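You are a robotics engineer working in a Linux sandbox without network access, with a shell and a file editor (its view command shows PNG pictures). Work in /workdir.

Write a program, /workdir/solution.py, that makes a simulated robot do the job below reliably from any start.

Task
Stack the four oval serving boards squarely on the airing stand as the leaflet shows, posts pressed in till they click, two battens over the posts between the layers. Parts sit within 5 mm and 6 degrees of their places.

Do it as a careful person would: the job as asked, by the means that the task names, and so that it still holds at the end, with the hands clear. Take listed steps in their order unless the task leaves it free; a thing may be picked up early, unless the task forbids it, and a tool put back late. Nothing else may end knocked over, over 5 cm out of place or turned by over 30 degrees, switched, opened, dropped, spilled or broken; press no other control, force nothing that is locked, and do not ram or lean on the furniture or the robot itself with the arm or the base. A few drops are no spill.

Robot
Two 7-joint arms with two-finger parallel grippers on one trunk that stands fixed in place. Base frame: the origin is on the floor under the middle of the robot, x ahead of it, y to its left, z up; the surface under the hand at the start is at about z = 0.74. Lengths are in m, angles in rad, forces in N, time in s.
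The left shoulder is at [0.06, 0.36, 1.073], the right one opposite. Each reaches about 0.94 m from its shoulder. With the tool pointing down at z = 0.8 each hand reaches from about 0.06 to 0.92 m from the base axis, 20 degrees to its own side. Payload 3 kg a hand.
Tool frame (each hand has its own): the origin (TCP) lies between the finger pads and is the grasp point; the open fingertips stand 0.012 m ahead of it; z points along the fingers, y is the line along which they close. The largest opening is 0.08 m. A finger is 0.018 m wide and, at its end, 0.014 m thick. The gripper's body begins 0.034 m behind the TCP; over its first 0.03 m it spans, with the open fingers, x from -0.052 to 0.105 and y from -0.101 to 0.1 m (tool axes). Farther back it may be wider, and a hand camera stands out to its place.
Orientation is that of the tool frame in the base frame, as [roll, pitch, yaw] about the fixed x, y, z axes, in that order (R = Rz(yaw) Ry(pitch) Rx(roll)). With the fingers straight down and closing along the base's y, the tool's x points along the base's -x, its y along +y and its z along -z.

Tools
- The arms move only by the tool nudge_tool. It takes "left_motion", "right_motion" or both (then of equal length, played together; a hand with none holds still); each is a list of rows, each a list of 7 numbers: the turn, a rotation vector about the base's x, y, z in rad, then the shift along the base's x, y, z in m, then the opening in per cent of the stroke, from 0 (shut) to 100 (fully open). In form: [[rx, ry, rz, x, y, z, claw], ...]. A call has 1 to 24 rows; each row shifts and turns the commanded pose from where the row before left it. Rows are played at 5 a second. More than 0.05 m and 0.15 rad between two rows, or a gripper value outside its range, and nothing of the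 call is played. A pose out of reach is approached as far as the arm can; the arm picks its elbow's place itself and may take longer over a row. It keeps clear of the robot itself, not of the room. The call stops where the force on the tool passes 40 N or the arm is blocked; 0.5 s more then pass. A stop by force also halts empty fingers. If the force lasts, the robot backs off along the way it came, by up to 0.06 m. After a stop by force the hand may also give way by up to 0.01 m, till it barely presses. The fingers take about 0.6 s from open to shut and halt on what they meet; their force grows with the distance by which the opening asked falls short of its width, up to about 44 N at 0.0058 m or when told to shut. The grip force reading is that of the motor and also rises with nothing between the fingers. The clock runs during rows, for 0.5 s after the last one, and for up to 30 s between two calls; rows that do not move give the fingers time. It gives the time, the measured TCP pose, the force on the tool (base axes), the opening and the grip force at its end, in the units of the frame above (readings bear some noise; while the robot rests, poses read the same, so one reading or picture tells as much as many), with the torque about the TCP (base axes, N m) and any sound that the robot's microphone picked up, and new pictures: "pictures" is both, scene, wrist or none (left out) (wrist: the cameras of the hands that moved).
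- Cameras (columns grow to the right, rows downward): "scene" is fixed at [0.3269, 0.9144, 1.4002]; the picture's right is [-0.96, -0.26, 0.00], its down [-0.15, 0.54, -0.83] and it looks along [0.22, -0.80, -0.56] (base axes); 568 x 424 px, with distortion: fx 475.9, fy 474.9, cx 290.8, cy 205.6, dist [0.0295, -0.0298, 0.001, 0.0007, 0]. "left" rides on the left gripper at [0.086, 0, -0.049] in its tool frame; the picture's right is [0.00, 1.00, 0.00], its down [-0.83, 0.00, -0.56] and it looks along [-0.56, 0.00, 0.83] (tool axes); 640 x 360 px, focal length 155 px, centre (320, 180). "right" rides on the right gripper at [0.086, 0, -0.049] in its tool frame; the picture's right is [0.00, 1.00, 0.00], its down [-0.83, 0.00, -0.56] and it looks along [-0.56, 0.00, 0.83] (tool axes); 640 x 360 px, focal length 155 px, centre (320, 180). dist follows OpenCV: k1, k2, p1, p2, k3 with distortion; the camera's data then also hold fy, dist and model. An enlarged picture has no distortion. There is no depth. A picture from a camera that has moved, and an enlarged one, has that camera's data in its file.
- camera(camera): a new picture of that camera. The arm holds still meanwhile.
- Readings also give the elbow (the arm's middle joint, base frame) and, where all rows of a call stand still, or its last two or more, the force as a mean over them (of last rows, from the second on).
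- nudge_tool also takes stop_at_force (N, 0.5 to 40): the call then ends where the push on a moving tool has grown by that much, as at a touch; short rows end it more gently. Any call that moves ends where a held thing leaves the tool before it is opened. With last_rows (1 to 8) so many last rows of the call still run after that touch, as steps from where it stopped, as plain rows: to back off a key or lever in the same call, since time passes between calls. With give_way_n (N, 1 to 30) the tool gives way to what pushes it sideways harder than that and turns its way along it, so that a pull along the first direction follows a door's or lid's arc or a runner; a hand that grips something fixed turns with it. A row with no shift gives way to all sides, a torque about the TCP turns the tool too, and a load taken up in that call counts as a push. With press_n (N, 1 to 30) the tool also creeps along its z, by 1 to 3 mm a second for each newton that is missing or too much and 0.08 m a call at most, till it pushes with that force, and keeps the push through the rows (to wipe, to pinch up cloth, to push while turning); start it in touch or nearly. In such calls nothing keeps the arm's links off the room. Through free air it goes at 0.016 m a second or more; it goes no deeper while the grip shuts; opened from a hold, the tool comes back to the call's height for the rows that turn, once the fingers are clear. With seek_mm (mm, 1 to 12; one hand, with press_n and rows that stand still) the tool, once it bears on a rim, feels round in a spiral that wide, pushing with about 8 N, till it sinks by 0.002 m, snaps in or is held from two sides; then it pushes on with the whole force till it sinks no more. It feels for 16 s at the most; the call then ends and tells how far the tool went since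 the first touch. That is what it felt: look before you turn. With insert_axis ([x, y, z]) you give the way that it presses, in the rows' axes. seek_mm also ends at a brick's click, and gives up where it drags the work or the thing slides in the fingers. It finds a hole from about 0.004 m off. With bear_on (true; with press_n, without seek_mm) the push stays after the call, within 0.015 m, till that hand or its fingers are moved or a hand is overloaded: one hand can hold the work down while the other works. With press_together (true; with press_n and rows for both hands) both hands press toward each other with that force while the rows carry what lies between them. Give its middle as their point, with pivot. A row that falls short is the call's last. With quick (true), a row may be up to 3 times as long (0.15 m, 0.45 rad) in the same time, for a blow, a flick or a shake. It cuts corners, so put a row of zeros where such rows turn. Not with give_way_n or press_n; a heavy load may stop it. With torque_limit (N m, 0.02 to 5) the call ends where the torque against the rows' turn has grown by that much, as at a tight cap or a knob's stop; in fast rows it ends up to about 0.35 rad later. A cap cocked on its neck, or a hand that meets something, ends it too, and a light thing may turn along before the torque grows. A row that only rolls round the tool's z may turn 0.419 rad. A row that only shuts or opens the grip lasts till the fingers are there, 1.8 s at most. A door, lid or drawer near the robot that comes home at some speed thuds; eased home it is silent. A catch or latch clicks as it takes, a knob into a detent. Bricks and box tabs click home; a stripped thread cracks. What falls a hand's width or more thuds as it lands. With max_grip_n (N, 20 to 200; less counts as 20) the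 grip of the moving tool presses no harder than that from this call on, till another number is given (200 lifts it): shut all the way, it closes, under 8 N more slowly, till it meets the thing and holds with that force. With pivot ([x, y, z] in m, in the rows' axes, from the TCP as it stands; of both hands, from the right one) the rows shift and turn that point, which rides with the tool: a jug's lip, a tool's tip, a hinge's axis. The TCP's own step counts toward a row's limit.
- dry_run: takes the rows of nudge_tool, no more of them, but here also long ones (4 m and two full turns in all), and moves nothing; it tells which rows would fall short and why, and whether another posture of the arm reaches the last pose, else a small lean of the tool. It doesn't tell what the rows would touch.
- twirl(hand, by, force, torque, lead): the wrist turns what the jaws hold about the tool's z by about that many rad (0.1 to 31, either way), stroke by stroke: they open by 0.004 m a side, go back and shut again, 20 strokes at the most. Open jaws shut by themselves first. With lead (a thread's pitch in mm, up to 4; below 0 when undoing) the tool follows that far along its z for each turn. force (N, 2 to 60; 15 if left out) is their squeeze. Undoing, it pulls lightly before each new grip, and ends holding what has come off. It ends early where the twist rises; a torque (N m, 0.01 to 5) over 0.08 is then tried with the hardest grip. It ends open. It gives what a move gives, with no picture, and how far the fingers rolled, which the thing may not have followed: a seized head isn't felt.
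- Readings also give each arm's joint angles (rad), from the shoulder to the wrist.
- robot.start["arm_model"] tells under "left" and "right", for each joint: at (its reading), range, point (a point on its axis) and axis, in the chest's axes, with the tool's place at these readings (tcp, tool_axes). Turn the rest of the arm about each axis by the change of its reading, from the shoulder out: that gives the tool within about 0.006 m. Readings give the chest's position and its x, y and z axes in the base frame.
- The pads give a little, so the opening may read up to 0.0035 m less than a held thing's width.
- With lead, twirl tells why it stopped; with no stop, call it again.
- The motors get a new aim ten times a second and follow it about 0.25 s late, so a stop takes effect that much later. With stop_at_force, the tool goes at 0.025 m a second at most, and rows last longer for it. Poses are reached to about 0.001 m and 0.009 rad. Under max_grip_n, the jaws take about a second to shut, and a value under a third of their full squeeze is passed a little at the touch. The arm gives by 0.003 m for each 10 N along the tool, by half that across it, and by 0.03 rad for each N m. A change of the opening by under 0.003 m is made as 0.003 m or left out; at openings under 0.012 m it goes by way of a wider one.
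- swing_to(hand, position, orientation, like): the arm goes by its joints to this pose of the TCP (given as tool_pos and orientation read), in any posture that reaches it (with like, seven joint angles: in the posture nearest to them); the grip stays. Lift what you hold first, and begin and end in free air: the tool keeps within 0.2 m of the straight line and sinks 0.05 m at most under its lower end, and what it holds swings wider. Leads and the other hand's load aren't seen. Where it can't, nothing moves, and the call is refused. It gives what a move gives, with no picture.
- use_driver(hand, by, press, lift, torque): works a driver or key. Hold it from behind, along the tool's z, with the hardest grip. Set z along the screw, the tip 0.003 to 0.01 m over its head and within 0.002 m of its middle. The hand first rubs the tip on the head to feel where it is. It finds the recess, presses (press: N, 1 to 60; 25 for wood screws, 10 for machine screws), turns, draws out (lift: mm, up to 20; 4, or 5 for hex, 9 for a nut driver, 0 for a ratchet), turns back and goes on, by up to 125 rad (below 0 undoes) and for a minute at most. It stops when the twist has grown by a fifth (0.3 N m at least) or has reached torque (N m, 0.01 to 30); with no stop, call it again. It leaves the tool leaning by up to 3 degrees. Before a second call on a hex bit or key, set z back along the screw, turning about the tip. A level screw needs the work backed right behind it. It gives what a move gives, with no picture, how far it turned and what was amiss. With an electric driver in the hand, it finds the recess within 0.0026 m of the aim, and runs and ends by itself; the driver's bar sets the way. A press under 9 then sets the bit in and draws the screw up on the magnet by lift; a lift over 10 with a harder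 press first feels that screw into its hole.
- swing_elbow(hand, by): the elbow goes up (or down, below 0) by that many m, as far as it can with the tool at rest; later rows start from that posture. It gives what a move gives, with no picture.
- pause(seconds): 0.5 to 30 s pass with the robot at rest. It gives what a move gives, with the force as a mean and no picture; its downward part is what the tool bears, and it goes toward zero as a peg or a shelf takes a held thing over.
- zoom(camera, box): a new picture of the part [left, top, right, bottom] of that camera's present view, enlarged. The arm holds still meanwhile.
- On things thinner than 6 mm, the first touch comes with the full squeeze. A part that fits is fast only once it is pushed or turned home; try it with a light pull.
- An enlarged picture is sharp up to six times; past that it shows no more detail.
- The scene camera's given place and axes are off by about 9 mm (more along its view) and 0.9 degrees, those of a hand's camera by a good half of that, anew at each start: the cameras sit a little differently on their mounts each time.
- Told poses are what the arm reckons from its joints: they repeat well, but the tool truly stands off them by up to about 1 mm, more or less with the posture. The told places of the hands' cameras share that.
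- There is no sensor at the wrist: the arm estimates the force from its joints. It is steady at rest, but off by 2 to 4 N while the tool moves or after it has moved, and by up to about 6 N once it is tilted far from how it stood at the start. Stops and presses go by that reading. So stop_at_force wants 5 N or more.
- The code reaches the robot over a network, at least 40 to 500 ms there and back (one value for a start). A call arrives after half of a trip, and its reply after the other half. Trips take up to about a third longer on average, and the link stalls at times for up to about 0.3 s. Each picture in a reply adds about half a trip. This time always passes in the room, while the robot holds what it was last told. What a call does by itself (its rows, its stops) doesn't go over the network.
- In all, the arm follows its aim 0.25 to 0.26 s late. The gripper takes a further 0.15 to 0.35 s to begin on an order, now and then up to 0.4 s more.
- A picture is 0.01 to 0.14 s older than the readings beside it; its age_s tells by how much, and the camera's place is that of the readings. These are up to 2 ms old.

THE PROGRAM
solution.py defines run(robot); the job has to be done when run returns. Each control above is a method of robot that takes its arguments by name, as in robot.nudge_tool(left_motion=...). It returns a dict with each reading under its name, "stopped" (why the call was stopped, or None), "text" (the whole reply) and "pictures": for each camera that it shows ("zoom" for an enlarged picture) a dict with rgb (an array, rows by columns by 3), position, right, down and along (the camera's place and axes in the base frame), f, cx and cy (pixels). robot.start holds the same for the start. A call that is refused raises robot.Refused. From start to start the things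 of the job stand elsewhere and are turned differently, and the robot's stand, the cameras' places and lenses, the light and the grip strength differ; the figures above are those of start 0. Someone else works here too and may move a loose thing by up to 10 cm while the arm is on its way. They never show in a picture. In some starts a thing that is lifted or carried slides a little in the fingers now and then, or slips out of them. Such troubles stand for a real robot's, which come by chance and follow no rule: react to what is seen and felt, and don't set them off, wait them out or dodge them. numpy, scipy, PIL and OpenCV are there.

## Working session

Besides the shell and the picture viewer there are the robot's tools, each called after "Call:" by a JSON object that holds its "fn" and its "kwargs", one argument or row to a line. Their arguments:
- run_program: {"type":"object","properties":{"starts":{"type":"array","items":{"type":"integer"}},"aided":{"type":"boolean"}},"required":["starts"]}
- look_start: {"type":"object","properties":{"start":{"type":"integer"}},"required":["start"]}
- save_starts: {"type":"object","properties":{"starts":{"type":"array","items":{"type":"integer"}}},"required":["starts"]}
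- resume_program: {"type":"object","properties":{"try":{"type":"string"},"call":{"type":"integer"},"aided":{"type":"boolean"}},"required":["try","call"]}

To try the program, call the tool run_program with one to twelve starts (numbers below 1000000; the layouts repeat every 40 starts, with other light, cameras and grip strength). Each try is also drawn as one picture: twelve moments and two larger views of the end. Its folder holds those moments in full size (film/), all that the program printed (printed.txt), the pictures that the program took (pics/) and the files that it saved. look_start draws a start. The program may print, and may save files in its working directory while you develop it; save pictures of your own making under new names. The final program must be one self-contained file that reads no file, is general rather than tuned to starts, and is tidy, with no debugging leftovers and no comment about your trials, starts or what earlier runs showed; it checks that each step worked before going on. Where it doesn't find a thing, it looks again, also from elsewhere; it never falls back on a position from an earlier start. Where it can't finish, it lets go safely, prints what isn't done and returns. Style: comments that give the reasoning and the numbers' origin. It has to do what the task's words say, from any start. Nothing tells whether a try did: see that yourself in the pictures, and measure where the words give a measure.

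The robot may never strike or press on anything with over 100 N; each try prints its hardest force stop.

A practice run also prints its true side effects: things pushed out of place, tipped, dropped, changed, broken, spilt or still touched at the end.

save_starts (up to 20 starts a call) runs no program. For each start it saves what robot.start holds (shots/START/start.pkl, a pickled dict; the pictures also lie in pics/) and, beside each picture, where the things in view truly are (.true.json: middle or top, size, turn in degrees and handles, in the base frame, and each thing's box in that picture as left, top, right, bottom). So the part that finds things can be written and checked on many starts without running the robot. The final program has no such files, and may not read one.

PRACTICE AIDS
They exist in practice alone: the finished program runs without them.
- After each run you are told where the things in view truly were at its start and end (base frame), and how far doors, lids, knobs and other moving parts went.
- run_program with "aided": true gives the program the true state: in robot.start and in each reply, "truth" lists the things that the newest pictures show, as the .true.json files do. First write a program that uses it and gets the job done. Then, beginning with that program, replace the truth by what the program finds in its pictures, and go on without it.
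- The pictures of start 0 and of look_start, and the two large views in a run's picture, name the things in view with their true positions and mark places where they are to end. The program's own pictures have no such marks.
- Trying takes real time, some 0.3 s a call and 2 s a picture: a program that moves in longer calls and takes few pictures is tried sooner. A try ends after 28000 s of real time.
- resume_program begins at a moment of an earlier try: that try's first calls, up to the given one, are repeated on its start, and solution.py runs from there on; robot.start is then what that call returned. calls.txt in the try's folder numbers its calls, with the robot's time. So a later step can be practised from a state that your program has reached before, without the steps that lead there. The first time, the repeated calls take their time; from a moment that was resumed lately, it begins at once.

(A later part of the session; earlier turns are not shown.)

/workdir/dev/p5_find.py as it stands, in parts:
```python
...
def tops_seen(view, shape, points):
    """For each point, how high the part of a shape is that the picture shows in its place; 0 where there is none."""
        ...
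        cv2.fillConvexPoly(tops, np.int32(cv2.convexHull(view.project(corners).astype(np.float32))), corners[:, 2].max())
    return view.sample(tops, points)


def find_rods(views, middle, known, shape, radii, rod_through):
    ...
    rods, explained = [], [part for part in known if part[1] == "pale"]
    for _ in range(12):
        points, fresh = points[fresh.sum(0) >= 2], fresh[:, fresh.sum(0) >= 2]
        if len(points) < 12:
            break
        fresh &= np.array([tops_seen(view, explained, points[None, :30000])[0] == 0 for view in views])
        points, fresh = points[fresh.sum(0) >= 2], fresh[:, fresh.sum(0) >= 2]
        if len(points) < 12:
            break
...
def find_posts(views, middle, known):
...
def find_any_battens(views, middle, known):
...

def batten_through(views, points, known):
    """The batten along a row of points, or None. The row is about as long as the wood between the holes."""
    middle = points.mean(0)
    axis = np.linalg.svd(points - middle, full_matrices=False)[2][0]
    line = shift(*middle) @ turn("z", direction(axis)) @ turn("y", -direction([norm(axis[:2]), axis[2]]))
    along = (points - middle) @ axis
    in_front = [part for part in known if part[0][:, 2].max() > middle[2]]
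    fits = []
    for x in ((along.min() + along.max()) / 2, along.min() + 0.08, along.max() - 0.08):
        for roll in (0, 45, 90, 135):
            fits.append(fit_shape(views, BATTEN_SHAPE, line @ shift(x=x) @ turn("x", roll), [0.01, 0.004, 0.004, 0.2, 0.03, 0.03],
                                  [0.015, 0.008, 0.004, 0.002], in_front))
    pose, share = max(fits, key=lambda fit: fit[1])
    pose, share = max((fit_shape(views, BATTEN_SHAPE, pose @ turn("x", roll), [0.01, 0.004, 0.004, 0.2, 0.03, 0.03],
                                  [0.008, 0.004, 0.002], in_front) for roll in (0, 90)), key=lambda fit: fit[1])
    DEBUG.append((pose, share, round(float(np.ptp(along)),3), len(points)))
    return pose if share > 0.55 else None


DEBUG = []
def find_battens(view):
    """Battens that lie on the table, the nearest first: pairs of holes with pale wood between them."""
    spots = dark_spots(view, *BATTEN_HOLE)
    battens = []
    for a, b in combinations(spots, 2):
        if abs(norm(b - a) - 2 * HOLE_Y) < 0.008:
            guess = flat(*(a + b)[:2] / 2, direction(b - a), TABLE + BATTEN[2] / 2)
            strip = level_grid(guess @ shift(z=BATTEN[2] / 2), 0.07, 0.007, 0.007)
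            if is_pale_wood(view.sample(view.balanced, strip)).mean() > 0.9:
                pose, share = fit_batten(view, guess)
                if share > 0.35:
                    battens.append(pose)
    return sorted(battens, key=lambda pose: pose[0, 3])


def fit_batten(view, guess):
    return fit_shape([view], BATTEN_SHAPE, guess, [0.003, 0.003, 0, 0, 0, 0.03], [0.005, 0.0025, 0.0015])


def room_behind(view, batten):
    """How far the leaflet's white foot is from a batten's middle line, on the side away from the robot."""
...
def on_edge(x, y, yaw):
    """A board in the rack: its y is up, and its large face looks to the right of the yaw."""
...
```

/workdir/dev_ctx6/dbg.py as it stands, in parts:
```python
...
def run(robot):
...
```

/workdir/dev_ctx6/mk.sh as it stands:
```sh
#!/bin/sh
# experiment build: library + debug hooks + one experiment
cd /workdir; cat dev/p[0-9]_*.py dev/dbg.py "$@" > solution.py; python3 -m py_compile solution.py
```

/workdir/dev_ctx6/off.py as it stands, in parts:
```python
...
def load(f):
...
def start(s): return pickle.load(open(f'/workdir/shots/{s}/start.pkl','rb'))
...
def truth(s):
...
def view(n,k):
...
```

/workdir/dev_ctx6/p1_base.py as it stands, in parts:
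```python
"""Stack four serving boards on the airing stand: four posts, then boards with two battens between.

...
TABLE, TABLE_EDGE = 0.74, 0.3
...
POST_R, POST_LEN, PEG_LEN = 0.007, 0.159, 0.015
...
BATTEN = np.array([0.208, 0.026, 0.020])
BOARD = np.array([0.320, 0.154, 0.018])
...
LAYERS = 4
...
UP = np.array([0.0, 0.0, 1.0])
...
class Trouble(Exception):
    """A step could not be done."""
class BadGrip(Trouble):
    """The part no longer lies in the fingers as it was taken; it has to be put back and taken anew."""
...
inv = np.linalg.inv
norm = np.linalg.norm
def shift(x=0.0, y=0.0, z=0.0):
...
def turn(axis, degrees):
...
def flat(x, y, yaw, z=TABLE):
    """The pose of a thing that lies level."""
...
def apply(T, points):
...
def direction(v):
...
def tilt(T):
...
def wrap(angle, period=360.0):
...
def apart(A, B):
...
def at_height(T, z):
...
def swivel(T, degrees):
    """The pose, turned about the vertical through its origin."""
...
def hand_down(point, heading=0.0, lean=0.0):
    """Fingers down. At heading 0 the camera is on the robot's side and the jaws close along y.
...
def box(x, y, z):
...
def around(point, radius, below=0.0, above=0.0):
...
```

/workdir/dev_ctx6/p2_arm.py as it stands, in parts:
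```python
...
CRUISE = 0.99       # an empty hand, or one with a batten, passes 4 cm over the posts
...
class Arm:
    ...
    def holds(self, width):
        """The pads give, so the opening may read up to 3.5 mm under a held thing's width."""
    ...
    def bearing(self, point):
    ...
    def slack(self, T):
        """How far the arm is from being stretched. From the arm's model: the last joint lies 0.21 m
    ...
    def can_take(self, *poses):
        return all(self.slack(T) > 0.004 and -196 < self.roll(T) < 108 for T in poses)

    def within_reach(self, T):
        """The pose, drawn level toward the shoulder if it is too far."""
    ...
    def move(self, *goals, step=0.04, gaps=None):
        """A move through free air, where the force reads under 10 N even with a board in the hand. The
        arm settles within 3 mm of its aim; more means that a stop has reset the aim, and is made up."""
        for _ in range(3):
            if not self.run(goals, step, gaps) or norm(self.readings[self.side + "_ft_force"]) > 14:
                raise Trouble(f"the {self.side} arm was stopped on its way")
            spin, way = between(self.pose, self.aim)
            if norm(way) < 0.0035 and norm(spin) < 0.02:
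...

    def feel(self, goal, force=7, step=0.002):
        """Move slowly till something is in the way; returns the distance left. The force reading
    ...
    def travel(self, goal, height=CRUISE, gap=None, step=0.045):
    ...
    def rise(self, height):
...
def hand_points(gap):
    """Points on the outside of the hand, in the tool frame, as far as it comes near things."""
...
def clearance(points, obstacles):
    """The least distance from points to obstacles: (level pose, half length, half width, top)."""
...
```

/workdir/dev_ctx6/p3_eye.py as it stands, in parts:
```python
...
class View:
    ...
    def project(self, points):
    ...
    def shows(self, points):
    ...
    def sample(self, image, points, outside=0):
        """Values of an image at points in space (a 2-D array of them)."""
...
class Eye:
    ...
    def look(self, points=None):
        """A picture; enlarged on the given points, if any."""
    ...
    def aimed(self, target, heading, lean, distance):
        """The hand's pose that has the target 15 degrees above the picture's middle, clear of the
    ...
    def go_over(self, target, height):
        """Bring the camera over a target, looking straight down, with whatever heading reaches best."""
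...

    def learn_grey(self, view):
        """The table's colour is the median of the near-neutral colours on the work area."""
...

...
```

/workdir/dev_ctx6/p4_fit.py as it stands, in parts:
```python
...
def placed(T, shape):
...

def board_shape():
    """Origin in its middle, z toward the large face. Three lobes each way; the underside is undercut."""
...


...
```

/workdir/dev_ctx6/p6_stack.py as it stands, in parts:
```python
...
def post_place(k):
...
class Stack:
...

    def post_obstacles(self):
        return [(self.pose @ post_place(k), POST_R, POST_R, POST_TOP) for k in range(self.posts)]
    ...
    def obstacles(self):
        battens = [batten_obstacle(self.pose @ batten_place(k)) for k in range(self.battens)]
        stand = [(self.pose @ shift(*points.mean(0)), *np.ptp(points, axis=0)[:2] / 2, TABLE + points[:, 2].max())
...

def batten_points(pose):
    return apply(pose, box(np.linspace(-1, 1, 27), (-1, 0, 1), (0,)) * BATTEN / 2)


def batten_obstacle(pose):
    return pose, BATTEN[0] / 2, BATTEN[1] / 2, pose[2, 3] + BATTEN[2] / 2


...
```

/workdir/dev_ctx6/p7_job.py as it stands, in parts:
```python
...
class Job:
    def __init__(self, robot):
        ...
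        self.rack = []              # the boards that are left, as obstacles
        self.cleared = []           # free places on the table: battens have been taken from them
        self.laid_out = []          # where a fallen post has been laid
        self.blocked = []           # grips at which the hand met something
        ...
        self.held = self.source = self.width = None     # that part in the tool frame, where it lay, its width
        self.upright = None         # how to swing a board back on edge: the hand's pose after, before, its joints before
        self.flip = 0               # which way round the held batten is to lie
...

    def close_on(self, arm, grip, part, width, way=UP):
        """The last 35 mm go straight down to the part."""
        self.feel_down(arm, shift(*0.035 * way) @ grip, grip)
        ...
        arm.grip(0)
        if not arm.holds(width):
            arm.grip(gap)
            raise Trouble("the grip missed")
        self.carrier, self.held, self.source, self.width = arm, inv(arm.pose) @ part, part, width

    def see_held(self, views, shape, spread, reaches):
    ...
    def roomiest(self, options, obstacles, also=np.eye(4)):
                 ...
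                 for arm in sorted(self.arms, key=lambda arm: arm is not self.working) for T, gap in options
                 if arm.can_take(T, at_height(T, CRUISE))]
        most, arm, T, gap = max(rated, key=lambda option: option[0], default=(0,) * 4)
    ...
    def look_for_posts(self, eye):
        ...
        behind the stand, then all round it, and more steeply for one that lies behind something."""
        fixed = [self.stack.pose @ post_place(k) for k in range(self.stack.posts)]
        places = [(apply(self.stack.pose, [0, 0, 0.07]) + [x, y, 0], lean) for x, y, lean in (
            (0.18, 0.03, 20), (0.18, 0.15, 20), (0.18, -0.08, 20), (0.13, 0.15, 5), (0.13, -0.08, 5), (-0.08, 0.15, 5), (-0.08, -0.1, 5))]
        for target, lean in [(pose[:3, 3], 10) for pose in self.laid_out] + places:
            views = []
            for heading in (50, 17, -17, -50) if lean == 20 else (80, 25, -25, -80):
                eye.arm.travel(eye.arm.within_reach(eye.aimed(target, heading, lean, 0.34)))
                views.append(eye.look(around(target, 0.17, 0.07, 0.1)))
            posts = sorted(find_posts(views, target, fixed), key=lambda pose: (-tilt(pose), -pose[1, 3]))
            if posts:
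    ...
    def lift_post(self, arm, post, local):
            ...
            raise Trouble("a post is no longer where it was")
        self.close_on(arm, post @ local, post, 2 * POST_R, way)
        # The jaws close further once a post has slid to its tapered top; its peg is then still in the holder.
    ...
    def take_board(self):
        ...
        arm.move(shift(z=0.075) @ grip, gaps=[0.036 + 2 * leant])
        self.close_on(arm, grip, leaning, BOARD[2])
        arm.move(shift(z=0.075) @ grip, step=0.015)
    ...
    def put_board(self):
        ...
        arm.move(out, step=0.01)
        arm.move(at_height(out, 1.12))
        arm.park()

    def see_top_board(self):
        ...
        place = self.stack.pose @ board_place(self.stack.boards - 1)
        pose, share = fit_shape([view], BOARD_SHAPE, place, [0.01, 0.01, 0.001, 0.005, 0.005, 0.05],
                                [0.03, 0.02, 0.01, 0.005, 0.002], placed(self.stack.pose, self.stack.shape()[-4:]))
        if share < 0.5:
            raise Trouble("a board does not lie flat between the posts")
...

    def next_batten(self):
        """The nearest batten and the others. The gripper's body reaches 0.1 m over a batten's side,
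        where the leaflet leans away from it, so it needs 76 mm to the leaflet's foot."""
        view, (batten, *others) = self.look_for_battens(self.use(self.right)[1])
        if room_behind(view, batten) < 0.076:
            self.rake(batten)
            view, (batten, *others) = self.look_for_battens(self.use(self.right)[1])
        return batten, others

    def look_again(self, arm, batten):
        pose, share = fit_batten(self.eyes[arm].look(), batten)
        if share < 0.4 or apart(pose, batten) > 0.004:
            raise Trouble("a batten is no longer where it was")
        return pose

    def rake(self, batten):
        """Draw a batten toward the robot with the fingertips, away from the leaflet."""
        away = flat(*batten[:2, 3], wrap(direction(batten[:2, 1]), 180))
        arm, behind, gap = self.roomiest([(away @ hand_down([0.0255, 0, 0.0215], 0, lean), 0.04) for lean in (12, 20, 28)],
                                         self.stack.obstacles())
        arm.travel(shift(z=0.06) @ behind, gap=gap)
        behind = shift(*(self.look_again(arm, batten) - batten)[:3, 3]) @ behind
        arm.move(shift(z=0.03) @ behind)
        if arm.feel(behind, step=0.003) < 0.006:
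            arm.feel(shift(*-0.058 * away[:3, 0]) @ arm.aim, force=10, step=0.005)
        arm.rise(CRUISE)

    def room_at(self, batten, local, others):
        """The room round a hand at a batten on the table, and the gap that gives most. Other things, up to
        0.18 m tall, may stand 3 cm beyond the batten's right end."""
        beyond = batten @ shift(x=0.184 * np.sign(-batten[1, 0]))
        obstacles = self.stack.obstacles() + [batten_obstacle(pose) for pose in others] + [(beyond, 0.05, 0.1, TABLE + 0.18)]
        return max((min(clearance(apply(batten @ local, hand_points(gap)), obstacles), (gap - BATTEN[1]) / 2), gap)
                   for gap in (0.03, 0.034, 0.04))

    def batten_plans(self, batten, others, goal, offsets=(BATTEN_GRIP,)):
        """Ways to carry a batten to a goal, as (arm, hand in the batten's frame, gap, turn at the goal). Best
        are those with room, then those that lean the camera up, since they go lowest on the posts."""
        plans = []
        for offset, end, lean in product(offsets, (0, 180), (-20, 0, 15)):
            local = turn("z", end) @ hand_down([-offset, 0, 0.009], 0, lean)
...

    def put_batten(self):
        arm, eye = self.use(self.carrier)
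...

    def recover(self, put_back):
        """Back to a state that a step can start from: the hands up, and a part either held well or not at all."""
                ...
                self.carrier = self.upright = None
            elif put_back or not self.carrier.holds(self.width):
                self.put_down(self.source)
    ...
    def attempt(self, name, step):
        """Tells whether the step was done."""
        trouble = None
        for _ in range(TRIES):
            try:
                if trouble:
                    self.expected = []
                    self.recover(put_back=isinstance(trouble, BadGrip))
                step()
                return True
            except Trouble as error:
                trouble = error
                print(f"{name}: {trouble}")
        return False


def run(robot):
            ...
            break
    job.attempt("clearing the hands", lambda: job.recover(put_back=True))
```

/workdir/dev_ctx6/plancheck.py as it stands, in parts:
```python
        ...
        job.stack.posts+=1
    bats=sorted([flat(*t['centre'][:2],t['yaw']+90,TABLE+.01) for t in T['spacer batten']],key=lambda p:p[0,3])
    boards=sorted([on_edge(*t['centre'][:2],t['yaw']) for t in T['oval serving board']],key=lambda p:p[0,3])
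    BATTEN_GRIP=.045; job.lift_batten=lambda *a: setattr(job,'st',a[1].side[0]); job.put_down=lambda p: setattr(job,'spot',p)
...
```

```bash
cd /workdir && grep -c bring_nearer runs/02[126]_*/log.txt | grep -v ':0' | tr '\n' ' '; python3 - <<'E'
p='/workdir/dev/p5_find.py'
s=open(p).read()
a=s.index('def batten_through'); b=s.index('def find_battens(view)')
s=s[:a]+'''def batten_through(views, points, known):
    """The batten along a row of points, or None; the row is at least as long as the wood between the holes.
    Its outline hardly tells which face is up, so the pose has a level y axis whichever way the holes run."""
    def level_pose(middle, axis):
        return shift(*middle) @ turn("z", direction(axis)) @ turn("y", -direction([norm(axis[:2]), axis[2]]))

    def best_fit(guesses):
        return max((fit_shape(views, BATTEN_SHAPE, guess @ turn("x", roll), [0.01, 0.004, 0.004, 0.1, 0.03, 0.03],
                              [0.015, 0.008, 0.004, 0.002], in_front) for guess in guesses for roll in (0, 90)),
                   key=lambda fit: fit[1])

    middle = points.mean(0)
    line = level_pose(middle, np.linalg.svd(points - middle, full_matrices=False)[2][0])
    along = apply(inv(line), points)[:, 0]
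    in_front = [part for part in known if part[0][:, 2].max() > middle[2]]
    pose, _ = best_fit(line @ shift(x=x) for x in (along.mean(), along.min() + 0.08, along.max() - 0.08))
    pose, share = best_fit([level_pose(pose[:3, 3], pose[:3, 0])])
    DEBUG.append((pose, share))
    if share < 0.5 or sum(view.shows(batten_points(pose)).all() for view in views) < 3:
        return None
    return level_pose(pose[:3, 3], pose[:3, 0])


def batten_points(pose):
    return apply(pose, box(np.linspace(-1, 1, 27), (-1, 0, 1), (0,)) * BATTEN / 2)


def flat_battens(views):
    """The battens that two of the views agree on; one that is raised or slants shows at another place in each."""
    return [a for a, b in combinations([pose for view in views for pose in find_battens(view)], 2) if apart(a, b) < 0.003]


DEBUG = []
'''+s[b:]
open(p,'w').write(s)
p='/workdir/dev/p6_stack.py'
s=open(p).read()
s=s.replace('''def batten_points(pose):
    return apply(pose, box(np.linspace(-1, 1, 27), (-1, 0, 1), (0,)) * BATTEN / 2)


''','')
open(p,'w').write(s)
E
cat > dev/t14.py <<'E'
exec(open('/workdir/dev/off.py').read())
def scenes():
    for f in sorted(glob.glob('/workdir/runs/027_*/scenes.pkl')):
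        n='27.'+f.split('/')[-2].split('start')[1]
        for s in pickle.load(open(f,'rb')):
            st=Stack(s['stack'][0]); st.posts,st.boards,st.battens=s['stack'][1:]
            if s['battens']: yield n,s,st
def one(a):
    n,s,st=a
    views=[view(n,k) for k in s['views']]
    DEBUG.clear(); t=time.time()
    lying=[]
    for p in flat_battens(views):
        if all(apart(p,o)>.01 for o in lying): lying.append(p)
    found=find_any_battens(views,s['target'],placed(st.pose,st.shape())+[x for p in lying for x in placed(p,BATTEN_SHAPE)])
    T=[t for t in s['battens'] if not any(norm((st.pose@batten_place(k))[:3,3]-t['centre'])<.005 for k in range(st.battens))]
    isflat=lambda t: abs(t['centre'][2]-.75)<.001 and t['tilt'] in (0,180)
    out=f"{n} v{s['views'][0]} flat {len(lying)}/{sum(map(isflat,T))}"
    for p in lying:
        t=min(T,key=lambda t:norm(p[:3,3]-t['centre']))
        if not isflat(t) or norm(p[:3,3]-t['centre'])>.005: out+=f" FALSEFLAT {t['centre']}"
    used=[]
    for p in found:
        t=min(T,key=lambda t:norm(p[:3,3]-t['centre'])); e=apply(inv(p),t['centre'])*-1000; used.append(t)
        sh=[d[1] for d in DEBUG if apart(d[0],p)<1e-9][0]
        out+=f" [{'FLAT ' if isflat(t) else ''}e {e[0]:.0f},{e[1]:.0f},{e[2]:.0f} p{tilt(p):.0f} s{sh:.2f}]"
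    for t in T:
        if t not in used and not isflat(t): out+=f" MISS({np.abs(np.array(t['centre'])-s['target'])[:2].max():.2f})"
    rej=[d[1] for d in DEBUG if all(apart(d[0],p)>1e-9 for p in found)]
    return out+f" rej {max(rej,default=0):.2f}",(n,s,st,lying,found)
if __name__=='__main__':
    import multiprocessing as mp
    L=[a for a in scenes() if len(sys.argv)<2 or f"{a[0]}:{a[1]['views'][0]}" in sys.argv[1:] or a[0] in sys.argv[1:]]
    R=[]
    with mp.Pool(2) as P:
        for o,r in P.imap(one,L): print(o,flush=True); R.append((r[0],r[1],r[3],r[4]))
    if len(sys.argv)<2: pickle.dump(R,open('/tmp/found.pkl','wb'))
E
OMP_NUM_THREADS=1 python3 dev/t14.py
```

```text
runs/021_start12/log.txt:5 runs/021_start2/log.txt:6 runs/021_start28/log.txt:6 runs/021_start33/log.txt:16 runs/022_start24/log.txt:5 runs/026_start31/log.txt:12 runs/026_start32/log.txt:6 27.0 v52 flat 4/4 [e 0,-0,2 p1 s0.77] rej 0.39
27.0 v59 flat 2/3 [e 0,-1,1 p0 s0.81] [e -0,0,2 p1 s0.87] rej 0.37
27.0 v66 flat 2/2 [e 1,-1,1 p0 s0.77] [e 2,-2,5 p3 s0.58] MISS(0.14) rej 0.49
27.0 v73 flat 1/1 [e 0,1,1 p0 s0.72] [e 1,-1,0 p24 s0.76] [e 0,-1,2 p1 s0.61] MISS(0.11) rej 0.40
27.12 v48 flat 6/6 rej 0.16
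27.12 v62 flat 5/5 [e 0,-1,0 p0 s0.88] rej 0.22
27.12 v69 flat 4/4 [e 0,0,1 p0 s0.85] [e 0,-1,1 p0 s0.92] rej 0.26
27.12 v76 flat 4/4 [e 0,-0,-0 p0 s0.92] [e 0,-0,1 p0 s0.80] rej 0.23
27.12 v85 flat 4/4 [e 0,-1,1 p0 s0.73] [e 0,-0,0 p0 s0.86] rej 0.35
27.18 v49 flat 5/5 [e 1,1,1 p0 s0.71] rej 0.00
27.18 v56 flat 4/4 [e -1,-1,0 p0 s0.87] [e 1,-1,2 p0 s0.90] [FLAT e -109,-187,17 p0 s0.52] rej 0.28
27.18 v63 flat 2/3 [e 0,1,-1 p0 s0.85] [e 0,1,0 p0 s0.91] [e -0,-0,3 p1 s0.75] rej 0.87
27.18 v70 flat 3/3 [e 1,-1,2 p0 s0.90] MISS(0.22) MISS(0.26) rej 0.86
27.18 v77 flat 0/2 [e 0,1,0 p20 s0.99] [e 1,1,2 p0 s0.78] MISS(0.22) MISS(0.31) rej 0.79
27.18 v84 flat 0/1 [e -0,1,1 p0 s0.89] [e 0,2,-0 p19 s0.91] [e 1,1,2 p0 s0.67] [e 1,-0,2 p5 s0.50] MISS(0.28) rej 0.52
27.18 v93 flat 1/1 [e 1,-0,1 p1 s0.94] MISS(0.29) MISS(0.24) MISS(0.28) MISS(0.29) rej 0.51
27.24 v66 flat 0/3 [e 1,0,2 p0 s0.74] rej 0.89
27.24 v73 flat 0/2 [e 1,-0,1 p0 s0.75] [e 1,0,3 p1 s0.69] [FLAT e 24,-1,0 p0 s0.65] rej 0.90
27.24 v83 flat 2/2 MISS(0.28) MISS(0.23) rej 0.36
27.24 v90 flat 2/2 [e 1,-1,2 p0 s0.68] [e 1,0,3 p1 s0.65] rej 0.34
27.24 v97 flat 2/2 MISS(0.26) MISS(0.21) rej 0.39
27.24 v104 flat 2/2 MISS(0.25) MISS(0.21) rej 0.42
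27.28 v63 flat 1/3 [e -0,-1,1 p0 s0.74] [e 101,-204,-44 p5 s0.53] rej 0.39
27.28 v73 flat 3/3 MISS(0.33) rej 0.38
27.28 v80 flat 2/2 [e 0,-1,1 p0 s0.97] MISS(0.34) rej 0.32
27.28 v87 flat 2/2 [e 0,-1,1 p0 s0.88] MISS(0.26) rej 0.67
27.3 v45 flat 5/6 rej 0.00
27.3 v52 flat 5/5 [e -1,1,1 p0 s0.79] rej 0.13
27.33 v57 flat 3/4 [e 1,0,2 p1 s0.65] rej 0.90
27.33 v64 flat 4/4 [e -0,0,0 p1 s0.67] rej 0.24
27.33 v74 flat 4/4 [e 0,0,1 p0 s0.73] rej 0.59
27.33 v81 flat 2/3 [e 1,-0,1 p0 s0.78] MISS(0.21) rej 0.47
27.33 v88 flat 3/3 [e -0,1,1 p0 s0.72] MISS(0.28) rej 0.45
27.9 v55 flat 5/6 [FLAT e -87,-11,17 p17 s0.52] rej 0.52
27.9 v62 flat 5/5 [e 0,0,0 p0 s0.74] rej 0.29
27.9 v69 flat 4/4 [e 1,-1,2 p0 s0.58] [e -0,-0,-0 p0 s0.67] rej 0.23
27.9 v76 flat 4/4 [e 1,2,-4 p0 s0.67] [FLAT e -36,229,19 p0 s0.53] MISS(0.16) rej 0.64
27.9 v85 flat 2/3 [e 1,-0,2 p1 s0.76] [FLAT e 0,0,1 p1 s0.72] [e 1,-0,1 p0 s0.78] [e 0,0,-0 p0 s0.73] rej 0.38
27.9 v92 flat 2/2 [e 1,-0,1 p0 s0.79] [e -0,0,2 p1 s0.78] [e 47,2,4 p6 s0.50] MISS(0.25) rej 0.59
```

```bash
cd /workdir && python3 - <<'E'
def sub(p,pairs):
    s=open(p).read()
    for a,b in pairs:
        assert s.count(a)==1,(p,a,s.count(a))
        s=s.replace(a,b)
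    open(p,'w').write(s)
sub('dev/p5_find.py',[('''    DEBUG.append((pose, share))
    if share < 0.5 or''','''    if share < 0.57 or'''),('DEBUG = []\n',''),
('''    for _ in range(12):
        points, fresh = points[fresh.sum(0) >= 2], fresh[:, fresh.sum(0) >= 2]
        if len(points) < 12:
            break
        fresh &= np.array([tops_seen(view, explained, points[None, :30000])[0] == 0 for view in views])
        points, fresh = points[fresh.sum(0) >= 2], fresh[:, fresh.sum(0) >= 2]
''','''    for _ in range(12):
        fresh &= np.array([tops_seen(view, explained, points) == 0 for view in views])
        points, fresh = points[fresh.sum(0) >= 2], fresh[:, fresh.sum(0) >= 2]
'''),
('''    return view.sample(tops, points)
''','''    pixels = np.clip(np.round(view.project(points)), 0, view.size - 1).astype(int)
    return tops[pixels[..., 1], pixels[..., 0]]
'''),
('''def flat_battens(views):
    """The battens that two of the views agree on; one that is raised or slants shows at another place in each."""
    return [a for a, b in combinations([pose for view in views for pose in find_battens(view)], 2) if apart(a, b) < 0.003]
''','''def flat_battens(views, known):
    """The known ones and those that two of the views agree on; a raised or slanting one shows elsewhere in each."""
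    battens = list(known)
    for a, b in combinations([pose for view in views for pose in find_battens(view)], 2):
        if apart(a, b) < 0.003 and all(apart(a, other) > 0.01 for other in battens):
            battens.append(a)
    return battens
''')])
sub('dev/p3_eye.py',[('''    def learn_grey(self, view):''','''    def look_round(self, target, headings, lean):
        """Pictures of all within 0.17 m of a target, from several sides."""
        views = []
        for heading in headings:
            self.arm.travel(self.arm.within_reach(self.aimed(target, heading, lean, 0.34)))
            views.append(self.look(around(target, 0.17, 0.07, 0.1)))
        return views

    def learn_grey(self, view):''')])
sub('dev/p2_arm.py',[('''        return all(self.slack(T) > 0.004 and -196''','''        """Neither stretched nor folded up, which the arm is with its wrist 0.2 m from the shoulder."""
        return all(0.004 < self.slack(T) < 0.47 and -196''')])
sub('dev/p6_stack.py',[('''    def post_obstacles(self):''','''    def placed_shape(self):
        return placed(self.pose, self.shape())

    def post_obstacles(self):'''),
('''def batten_obstacle(pose):
    return pose, BATTEN[0] / 2, BATTEN[1] / 2, pose[2, 3] + BATTEN[2] / 2
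''','''def batten_obstacles(battens):
    """Each in quarters, as it may slant."""
    quarters = [pose @ shift(x=k * BATTEN[0] / 8) for pose in battens for k in (-3, -1, 1, 3)]
    return [(flat(*T[:2, 3], direction(T[:, 0])), BATTEN[0] / 8, BATTEN[1] / 2, T[2, 3] + BATTEN[2] / 2) for T in quarters]
'''),
('''[batten_obstacle(self.pose @ batten_place(k)) for k in range(self.battens)]''','''batten_obstacles(self.pose @ batten_place(k) for k in range(self.battens))''')])
sub('dev/p7_job.py',[
('''        self.cleared = []           # free places on the table: battens have been taken from them
''',''),
('''        self.upright = None         # how''','''        self.held_well = False      # whether it is held so that it can go on the stack
        self.troubled = False       # whether an attempt at the present step has failed
        self.upright = None         # how'''),
('''    def close_on(self, arm, grip, part, width, way=UP):
        """The last 35 mm go straight down to the part."""''','''    def close_on(self, arm, grip, part, widths, way=UP):
        """The last 35 mm go straight down to the part, which has one of the given widths."""'''),
('''        if not arm.holds(width):
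            arm.grip(gap)
            raise Trouble("the grip missed")
        self.carrier, self.held, self.source, self.width = arm, inv(arm.pose) @ part, part, width
''','''        self.width = next((width for width in widths if arm.holds(width)), None)
        if self.width is None:
            arm.grip(gap)
            raise Trouble("the grip missed")
        self.carrier, self.held, self.source, self.held_well = arm, inv(arm.pose) @ part, part, False
'''),
('''                 if arm.can_take(T, at_height(T, CRUISE))]''','''                 if arm.can_take(T, also @ T, at_height(T, CRUISE))]'''),
('''        fixed = [self.stack.pose @ post_place(k) for k in range(self.stack.posts)]
''',''),
('''            views = []
            for heading in (50, 17, -17, -50) if lean == 20 else (80, 25, -25, -80):
                eye.arm.travel(eye.arm.within_reach(eye.aimed(target, heading, lean, 0.34)))
                views.append(eye.look(around(target, 0.17, 0.07, 0.1)))
            posts = sorted(find_posts(views, target, fixed), key''','''            views = eye.look_round(target, (50, 17, -17, -50) if lean == 20 else (80, 25, -25, -80), lean)
            posts = sorted(find_posts(views, target, self.stack.placed_shape()), key'''),
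('post, 2 * POST_R, way)','post, [2 * POST_R], way)'),
('leaning, BOARD[2])','leaning, [BOARD[2]])'),
('''        arm.move(at_height(out, 1.12))
''','''        arm.move(at_height(out, 1.02))
        arm.rise(1.12)
'''),
('''        pose, share = fit_shape([view], BOARD_SHAPE, place, [0.01, 0.01, 0.001, 0.005, 0.005, 0.05],
                                [0.03, 0.02, 0.01, 0.005, 0.002], placed(self.stack.pose, self.stack.shape()[-4:]))
''','''        pose, share = fit_shape([view], BOARD_SHAPE, place, [0.01, 0.01, 0.001, 0.005, 0.005, 0.05],
                                [0.03, 0.02, 0.01, 0.005, 0.002], parts_above(self.stack.placed_shape(), place[2, 3] + 0.01))
'''),
])
s=open('dev/p7_job.py').read()
a=s.index('    def next_batten(self):'); b=s.index('    def put_batten(self):')
s=s[:a]+'''    def next_batten(self):
        """The nearest batten and the others."""
        view, (batten, *others) = self.look_for_battens(self.use(self.right)[1])
        if self.rake(view, batten):
            view, (batten, *others) = self.look_for_battens(self.use(self.right)[1])
        return batten, others

    def look_again(self, arm, batten):
        pose, share = max((fit_batten(view, batten @ turn("x", roll)) for view in [self.eyes[arm].look()] for roll in (0, 90)), key=lambda fit: fit[1])
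        if share < 0.4 or apart(pose, batten) > 0.004:
            raise Trouble("a batten is no longer where it was")
        return shift(*pose[:3, 3]) @ swivel(shift(*-batten[:3, 3]) @ batten, direction(pose[:, 0]) - direction(batten[:, 0]))

    def rake(self, view, batten):
        """The gripper's body reaches 0.1 m over a batten's side, where the leaflet leans away from it, so it needs
        76 mm to the leaflet's foot. Tells whether the batten had to be drawn away from there with the fingertips."""
        if batten[2, 3] > TABLE + BATTEN[2] or room_behind(view, batten) >= 0.076:
            return False
        away = flat(*batten[:2, 3], wrap(direction(batten[:2, 1]), 180))
        arm, behind, gap = self.roomiest([(away @ hand_down([0.0255, 0, 0.0215], 0, lean), 0.04) for lean in (12, 20, 28)],
                                         self.stack.obstacles())
        arm.travel(shift(z=0.06) @ behind, gap=gap)
        behind = shift(*(self.look_again(arm, batten) - batten)[:3, 3]) @ behind
        arm.move(shift(z=0.03) @ behind)
        if arm.feel(behind, step=0.003) < 0.006:
            arm.feel(shift(*-0.058 * away[:3, 0]) @ arm.aim, force=10, step=0.005)
        arm.rise(CRUISE)
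        return True

    def room_at(self, batten, local, others):
        """The room round a hand at a batten, and the gap that gives most. Other things, up to 0.18 m
        tall, may stand 3 cm beyond the battens' right ends, which lie 0.3 m or more to the right of the stand."""
        x, y, _ = min(apply(batten, [[-0.104, 0, 0], [0.104, 0, 0]]), key=lambda end: end[1])
        beyond = flat(x, min(y, self.stack.pose[1, 3] - 0.3) - 0.08, 0), 0.1, 0.05, TABLE + 0.18
        obstacles = self.stack.obstacles() + batten_obstacles(others) + self.rack + [beyond]
        return max((min(clearance(apply(batten @ local, hand_points(gap)), obstacles), (gap - BATTEN[1]) / 2), gap)
                   for gap in (0.03, 0.034, 0.04))

    def batten_plans(self, batten, others, goal, offsets=(BATTEN_GRIP,)):
        """Ways to carry a batten to a goal, as (arm, hand in the batten's frame, gap, turn at the goal). Best
        are those with room, then those that lean the camera up, since they go lowest on the posts."""
        plans = []
        for offset, end, lean in product(offsets, (0, 180), (-20, 0, 15)):
            local = turn("z", end) @ hand_down([-offset, 0, 0.009], 0, lean)
            room, gap = self.room_at(batten, local, others)
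            for arm, flip in product(self.arms, (0, 180)):
                here, there = batten @ local, goal @ turn("z", flip) @ local
                if room > 0.001 and arm.can_take(here, shift(z=0.1) @ here, there, at_height(there, CRUISE)):
                    plans.append((-min(room, 0.005) + abs(lean + 20) * 2e-5, (arm, local, gap, flip)))
        return [plan for _, plan in sorted(plans, key=lambda rated: rated[0])]

    def take_batten(self):
        if self.troubled:
            self.tidy_battens()
        place = self.stack.pose @ batten_place(self.stack.battens)
        batten, others = self.next_batten()
        if not self.batten_plans(batten, others, place) and self.lay_out_batten(batten, others):
            batten, others = self.next_batten()
        plans = self.batten_plans(batten, others, place)
        if not plans:
            raise Trouble("a batten cannot be taken")
        arm, local, gap, self.flip = plans[0]
        self.lift_batten(arm, batten, local, gap)
        if self.width != BATTEN[1]:
            raise BadGrip("a batten lies on its side")
        self.see_batten()

    def tidy_battens(self):
        """A batten may have slipped out and lie on its side, on the stack or on another. The way from the battens
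        to the stack is searched till all that are left are seen to lie flat on the table."""
        arm, eye = self.use(self.right)
        eye.go_over(self.stack.middle(), 0.27)
        self.stack.refit(eye, eye.look(around(self.stack.middle(), 0.19)))
        lying, (stand_x, stand_y) = [], self.stack.pose[:2, 3]
        for x, y in ((0.68, -0.25), (0.5, -0.25), (stand_x, -0.02), (0.45, -0.05)):
            target = np.array([x, stand_y + y, TABLE + 0.06])
            arm, eye = self.use(self.right)
            views = eye.look_round(target, arm.bearing(target) + np.array([-90, -10, 70, 150]), 5)
            lying = flat_battens(views, lying)
            if len(lying) + self.stack.battens >= 2 * LAYERS - 2:
                return
            known = self.stack.placed_shape() + [part for pose in lying for part in placed(pose, BATTEN_SHAPE)]
            fallen = sorted(find_any_battens(views, target, known), key=lambda pose: -pose[2, 3])
            for k, batten in enumerate(fallen):
                if self.rake(views[1], batten) or self.lay_out_batten(batten, lying + fallen[:k] + fallen[k + 1:]):
                    self.square_board()
                    return self.tidy_battens()

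    def lay_out_batten(self, batten, others):
        """Lay a batten flat along the table's edge, where both arms reach it and there is room round it.
        Tells whether that was done."""
        place = self.stack.pose @ batten_place(self.stack.battens)
        obstacles = self.stack.obstacles() + batten_obstacles(others)
        for y, x in product((0, -0.1, 0.1, -0.2), (0.08, 0.06)):
            spot = flat(TABLE_EDGE + x, y, 90, TABLE + BATTEN[2] / 2)
            if clearance(batten_points(spot), obstacles) > 0.015 and self.batten_plans(spot, others, place):
                for arm, local, gap, flip in self.batten_plans(batten, others, spot, (0, 0.03, -0.03, 0.06, -0.06)):
                    if self.room_at(spot @ turn("z", flip), local, others)[0] > 0.005:
                        self.lift_batten(arm, batten, local, gap)
                        self.put_down(spot @ turn("z", flip))
                        if self.width == BATTEN[2]:
                            self.tip_over(spot, obstacles)
                        return True
        return False

    def tip_over(self, batten, obstacles):
        """A batten on its side tips at 38 degrees. Held by its upper 10 mm, it can be rolled by 32 before the
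        gripper's body meets the table; the loosened upper finger then pushes it over."""
        edge = np.array([batten[0, 3] - BATTEN[2] / 2, 0, TABLE])
        roll = shift(*edge) @ turn("y", -32) @ shift(*-edge)
        options = [(hand_down([*batten[:2, 3], TABLE + 0.028], heading), 0.036) for heading in (90, -90)]
        arm, grip, gap = self.roomiest(options, obstacles, also=roll)
        arm.travel(shift(z=0.06) @ grip, gap=gap)
        self.close_on(arm, grip, at_height(batten, TABLE + BATTEN[1] / 2), [BATTEN[2]])
        arm.move(shift(z=0.01) @ grip, shift(z=0.01) @ roll @ grip, step=0.02)
        arm.feel(roll @ grip)
        self.let_go(0.028)
        arm.feel(shift(x=-0.025) @ arm.aim, step=0.003)
        arm.rise(CRUISE)

    def see_batten(self):
        view = self.eyes[self.carrier].look()
        _, turned = self.see_held([view], BATTEN_SHAPE, [0.003, 0.0005, 0.003, 0.003, 0.08, 0.004],
                                  [0.015, 0.01, 0.005, 0.0025, 0.0015])
        if turned > 8:
            raise BadGrip("a batten has slid in the fingers")
        return view

    def lift_batten(self, arm, batten, local, gap):
        """The jaws' opening tells whether it lies flat or on its side."""
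        self.use(arm)
        arm.travel(shift(z=0.06) @ batten @ local, gap=gap)
        batten = self.look_again(arm, batten)
        self.close_on(arm, batten @ local, batten, BATTEN[:0:-1])
        # Its end may lie under the boards' overhang; it is then drawn out lengthwise first.
        slide = next((x for x in sorted(np.arange(-0.06, 0.061, 0.01), key=abs)
                      if clearance(batten_points(batten @ shift(x=x)), self.stack.board_obstacles()) > 0.004), 0)
        self.source = batten @ shift(x=slide)
        out = shift(*slide * batten[:3, 0] + 0.006 * UP) @ arm.aim
        arm.move(shift(z=0.006) @ arm.aim, out, shift(z=0.06) @ out, step=0.01)

'''+s[b:]
open('dev/p7_job.py','w').write(s)
sub('dev/p7_job.py',[
('''                take()
            put()
''','''                take()
                self.held_well = True
            put()
'''),
('def recover(self, put_back):','def recover(self):'),
('elif put_back or not self.carrier.holds(self.width):','elif not (self.held_well and self.carrier.holds(self.width)):'),
('''        trouble = None
        for _ in range(TRIES):
            try:
                if trouble:
                    self.expected = []
                    self.recover(put_back=isinstance(trouble, BadGrip))
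                step()
                return True
            except Trouble as error:
                trouble = error
                print(f"{name}: {trouble}")
        return False
''','''        self.troubled = False
        for _ in range(TRIES):
            try:
                if self.troubled:
                    self.recover()
                step()
                return True
            except Trouble as trouble:
                print(f"{name}: {trouble}")
                self.troubled, self.expected = True, []
                self.held_well &= not isinstance(trouble, BadGrip)
        return False
'''),
('''    job.attempt("clearing the hands", lambda: job.recover(put_back=True))''','''    job.held_well = False
    job.attempt("clearing the hands", job.recover)''')])
sub('dev/p4_fit.py',[('''def board_shape():''','''def parts_above(shape, z):
    return [(points, colour) for points, colour in shape if points[:, 2].max() > z]


def board_shape():''')])
sub('dev/p5_find.py',[('in_front = [part for part in known if part[0][:, 2].max() > middle[2]]','in_front = parts_above(known, middle[2])')])
E
sh dev/mk.sh; grep -l "find_posts" dev/t*.py; ls runs | grep 023 | tr '\n' ' '
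```

```text
dev/t12.py
dev/t13.py
023_start11 023_start13 023_start17 023_start21 023_start23 023_start28 023_start39 023_start8 
```

```bash
cd /workdir && cat > dev/sub.py <<'E'
def sub(p,pairs):
    p='/workdir/dev/'+p; s=open(p).read()
    for a,b in pairs:
        assert s.count(a)==1,(p,a,s.count(a))
        s=s.replace(a,b)
    open(p,'w').write(s)
E
python3 - <<'E'
exec(open('/workdir/dev/sub.py').read())
sub('p5_find.py',[('''def fit_batten(view, guess):
    return fit_shape([view], BATTEN_SHAPE,''','''def fit_batten(view, guess, shape=BATTEN_SHAPE):
    return fit_shape([view], shape,''')])
s=open('/workdir/dev/p7_job.py').read()
a=s.index('    def look_again'); b=s.index('    def rake(')
s=s[:a]+'''    def look_again(self, arm, batten):
        view = self.eyes[arm].look()
        pose, share = max((fit_batten(view, batten, placed(turn("x", roll), BATTEN_SHAPE)) for roll in (0, 90)),
                          key=lambda fit: fit[1])
        if share < 0.4 or apart(pose, batten) > 0.004:
            raise Trouble("a batten is no longer where it was")
        return pose

'''+s[b:]
open('/workdir/dev/p7_job.py','w').write(s)
sub('p7_job.py',[('''        if self.troubled:
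            self.tidy_battens()
''','''        for _ in range(3):
            if not (self.troubled and self.tidy_a_batten()):
                break
'''),('def tidy_battens(self):','def tidy_a_batten(self):'),
('''are seen to lie flat on the table."""''','''are seen to lie flat on the table. Tells whether one was moved."""'''),
('''>= 2 * LAYERS - 2:
                return
''','''>= 2 * LAYERS - 2:
                break
'''),
('''                    return self.tidy_battens()
''','''                    return True
        return False
''')])
E
cat > dev/t15.py <<'E'
exec(open('/workdir/dev/off.py').read())
class Stop(Exception): pass
def job_for(s):
    job=Job(types.SimpleNamespace(start=start(s)))
    def lift(arm,b,local,gap): job.got=(arm.side,)
    def put(spot):
        job.got+=(spot[:2,3].round(2).tolist(),); job.width=BATTEN[2]
    job.lift_batten=lift; job.put_down=put
    job.use=lambda arm:(arm,None)
    def tr(*a,**k): raise Stop()
    for arm in job.arms: arm.travel=tr
    return job
def attempt(job,b,others):
    try: return job.lay_out_batten(b,others) and 'x'
    except Stop: return f"{job.got[0][0]}{job.got[1]}"
    except Trouble as e: return 'NOTIP'+str(job.got)
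if sys.argv[1]=='fallen':
  seen=set()
  for n,s,lying,found in pickle.load(open('/tmp/found.pkl','rb')):
    S=int(n.split('.')[1]); job=job_for(S)
    job.stack=st=Stack(s['stack'][0]); st.posts,st.boards,st.battens=s['stack'][1:]
    job.rack=rack_obstacles(sorted([on_edge(*t['centre'][:2],t['yaw']) for t in truth(S)['oval serving board']],key=lambda p:p[0,3])[st.boards:])
    for k,b in enumerate(found):
        key=(n,*b[:2,3].round(2))
        if key in seen: continue
        seen.add(key)
        print(n,s['views'][0],b[:3,3].round(2),'%4.0f %2.0f'%(direction(b[:,0]),tilt(b)),attempt(job,b,lying+found[:k]+found[k+1:]))
else:
  for S in range(40):
    T=truth(S); job=job_for(S); st=T['airing stand'][0]; pose=flat(*st['centre'][:2],st['yaw'])
    job.stack=st=Stack(pose @ turn("z", 180 * (abs(wrap(direction(pose[:, 1]) - 40)) > 90))); st.posts=4
    boards=sorted([on_edge(*t['centre'][:2],t['yaw']) for t in T['oval serving board']],key=lambda p:p[0,3])
    B=sorted([flat(*t['centre'][:2],t['yaw']+90,.75) for t in T['spacer batten']],key=lambda p:p[0,3])
    out=[]
    for k in range(6):
        st.boards=k//2+1; st.battens=k; job.rack=rack_obstacles(boards[st.boards:])
        b=B[k] if k<5 else shift(x=-.055)@B[k]
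        direct=bool(job.batten_plans(b,B[k+1:],st.pose@batten_place(k)))
        r=attempt(job,b,B[k+1:])
        out.append('.' if direct and r and r[0]!='N' else f"{k}:{'D' if direct else '!'}{r}")
    if set(out)!={'.'}: print(S,*out)
E
python3 dev/t15.py fallen; python3 dev/t15.py all
```

```text
27.0 52 [ 0.63 -0.06  0.82]  147  1 l[0.38, 0.0]
27.0 59 [0.68 0.01 0.81]  -35  1 l[0.38, 0.0]
27.0 66 [0.66 0.   0.82]  162  3 l[0.38, 0.0]
27.0 73 [ 0.71 -0.09  0.8 ]  135 24 r[0.38, 0.0]
27.0 73 [0.67 0.   0.81]  162  1 l[0.38, 0.0]
27.12 62 [ 0.45 -0.15  0.75]   89  0 l[0.38, 0.0]
27.12 69 [ 0.52 -0.21  0.75]   99  0 r[0.38, 0.0]
27.12 76 [ 0.45 -0.16  0.75]  -91  0 l[0.38, 0.0]
27.18 49 [ 0.48 -0.1   0.75]   69  0 l[0.38, 0.0]
27.18 56 [ 0.57 -0.2   0.75]  138  0 l[0.38, 0.0]
27.18 56 [ 0.74 -0.43  0.77]    0  0 r[0.38, 0.0]
27.18 63 [0.67 0.04 0.81] -121  1 l[0.38, 0.0]
27.18 77 [0.5  0.08 0.79]   47 20 l[0.38, 0.0]
27.18 77 [0.68 0.04 0.81]   54  0 l[0.38, 0.0]
27.18 84 [0.5  0.07 0.78]   48 19 l[0.38, 0.0]
27.18 84 [0.62 0.08 0.84]  138  5 l[0.38, 0.0]
27.24 66 [0.58 0.14 0.85]   -6  0 l[0.38, 0.0]
27.24 73 [0.6  0.1  0.85]   -2  0 r[0.38, 0.0]
27.24 73 [ 0.8  -0.12  0.75]   90  0 r[0.38, 0.0]
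27.28 63 [0.58 0.16 0.85]  -72  0 l[0.38, 0.0]
27.28 63 [0.79 0.25 0.81]   88  5 l[0.38, 0.0]
27.28 80 [ 0.7  -0.14  0.75]  -88  0 r[0.38, 0.0]
27.3 52 [ 0.58 -0.17  0.75]  -85  0 l[0.38, 0.1]
27.33 57 [0.67 0.16 0.81]  171  1 l[0.38, 0.0]
27.33 81 [ 0.42 -0.07  0.75]   78  0 r[0.38, 0.0]
27.9 55 [ 0.69 -0.02  0.74]  -99 17 False
27.9 62 [ 0.46 -0.09  0.75]   56  0 l[0.38, 0.0]
27.9 69 [ 0.48 -0.11  0.76]   56  0 False
27.9 76 [ 0.47 -0.11  0.75]   56  0 l[0.38, 0.0]
27.9 76 [ 0.67 -0.43  0.77]  180  0 r[0.38, 0.0]
27.9 85 [0.6  0.02 0.81]  137  1 l[0.38, 0.0]
27.9 85 [ 0.69 -0.11  0.75]   93  1 r[0.38, 0.0]
27.9 92 [0.6  0.15 0.81]  -10  0 l[0.38, 0.0]
27.9 92 [ 0.48 -0.05  0.76]   53  6 l[0.38, 0.0]
1 0:DNOTIP('left', [0.38, 0.0]) 1:DNOTIP('right', [0.38, 0.0]) . 3:DNOTIP('right', [0.38, 0.0]) 4:DNOTIP('right', [0.38, 0.0]) 5:DNOTIP('right', [0.38, 0.0])
2 . . 2:!l[0.38, 0.0] . . .
4 0:DNOTIP('left', [0.36, 0.0]) 1:DNOTIP('left', [0.36, 0.0]) . . . .
8 . . . . 4:!r[0.38, 0.0] .
10 0:DNOTIP('right', [0.36, 0.0]) 1:DNOTIP('left', [0.36, 0.0]) . 3:DNOTIP('right', [0.36, 0.0]) 4:DNOTIP('right', [0.36, 0.0]) 5:DNOTIP('right', [0.36, 0.0])
11 . . 2:!r[0.38, 0.0] . . .
14 . . 2:!l[0.38, 0.0] . . .
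17 . . 2:DNOTIP('right', [0.38, 0.0]) 3:DNOTIP('right', [0.38, 0.0]) 4:DNOTIP('right', [0.38, 0.0]) 5:DNOTIP('right', [0.38, 0.0])
21 0:DNOTIP('right', [0.38, 0.0]) 1:DNOTIP('right', [0.38, 0.0]) 2:DNOTIP('left', [0.38, 0.0]) 3:DNOTIP('right', [0.38, 0.0]) 4:DNOTIP('right', [0.38, 0.0]) 5:DNOTIP('right', [0.38, 0.0])
22 0:DNOTIP('left', [0.38, 0.0]) 1:DNOTIP('left', [0.38, 0.0]) 2:DNOTIP('left', [0.38, 0.0]) . . .
23 . . 2:DNOTIP('left', [0.38, 0.0]) 3:DNOTIP('right', [0.36, 0.0]) 4:DNOTIP('right', [0.38, 0.0]) 5:DNOTIP('right', [0.38, 0.0])
24 . . . . 4:!r[0.38, 0.0] .
25 0:DNOTIP('right', [0.38, 0.0]) 1:DNOTIP('left', [0.38, 0.0]) 2:DNOTIP('left', [0.38, 0.0]) 3:DNOTIP('right', [0.38, 0.0]) . 5:DNOTIP('right', [0.38, 0.0])
28 . . . . . 5:!r[0.38, 0.0]
30 . . 2:DNOTIP('right', [0.38, 0.0]) 3:DNOTIP('right', [0.38, 0.0]) 4:DNOTIP('right', [0.38, 0.0]) 5:DNOTIP('right', [0.38, 0.0])
31 . . 2:!l[0.38, 0.0] . . .
32 . . . . 4:!r[0.38, 0.0] .
33 . . 2:!l[0.38, 0.0] . 4:!r[0.38, 0.0] 5:!r[0.38, 0.0]
35 . . . . 4:!r[0.38, 0.0] 5:!r[0.38, 0.0]
36 0:DNOTIP('right', [0.38, 0.0]) 1:DNOTIP('left', [0.38, 0.0]) 2:DNOTIP('right', [0.38, 0.0]) 3:DNOTIP('right', [0.38, 0.0]) 4:DNOTIP('right', [0.38, 0.0]) 5:DNOTIP('right', [0.38, 0.0])
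38 . . 2:DNOTIP('right', [0.36, 0.0]) 3:DNOTIP('right', [0.36, 0.0]) 4:DNOTIP('right', [0.36, 0.0]) 5:DNOTIP('right', [0.36, 0.0])
```

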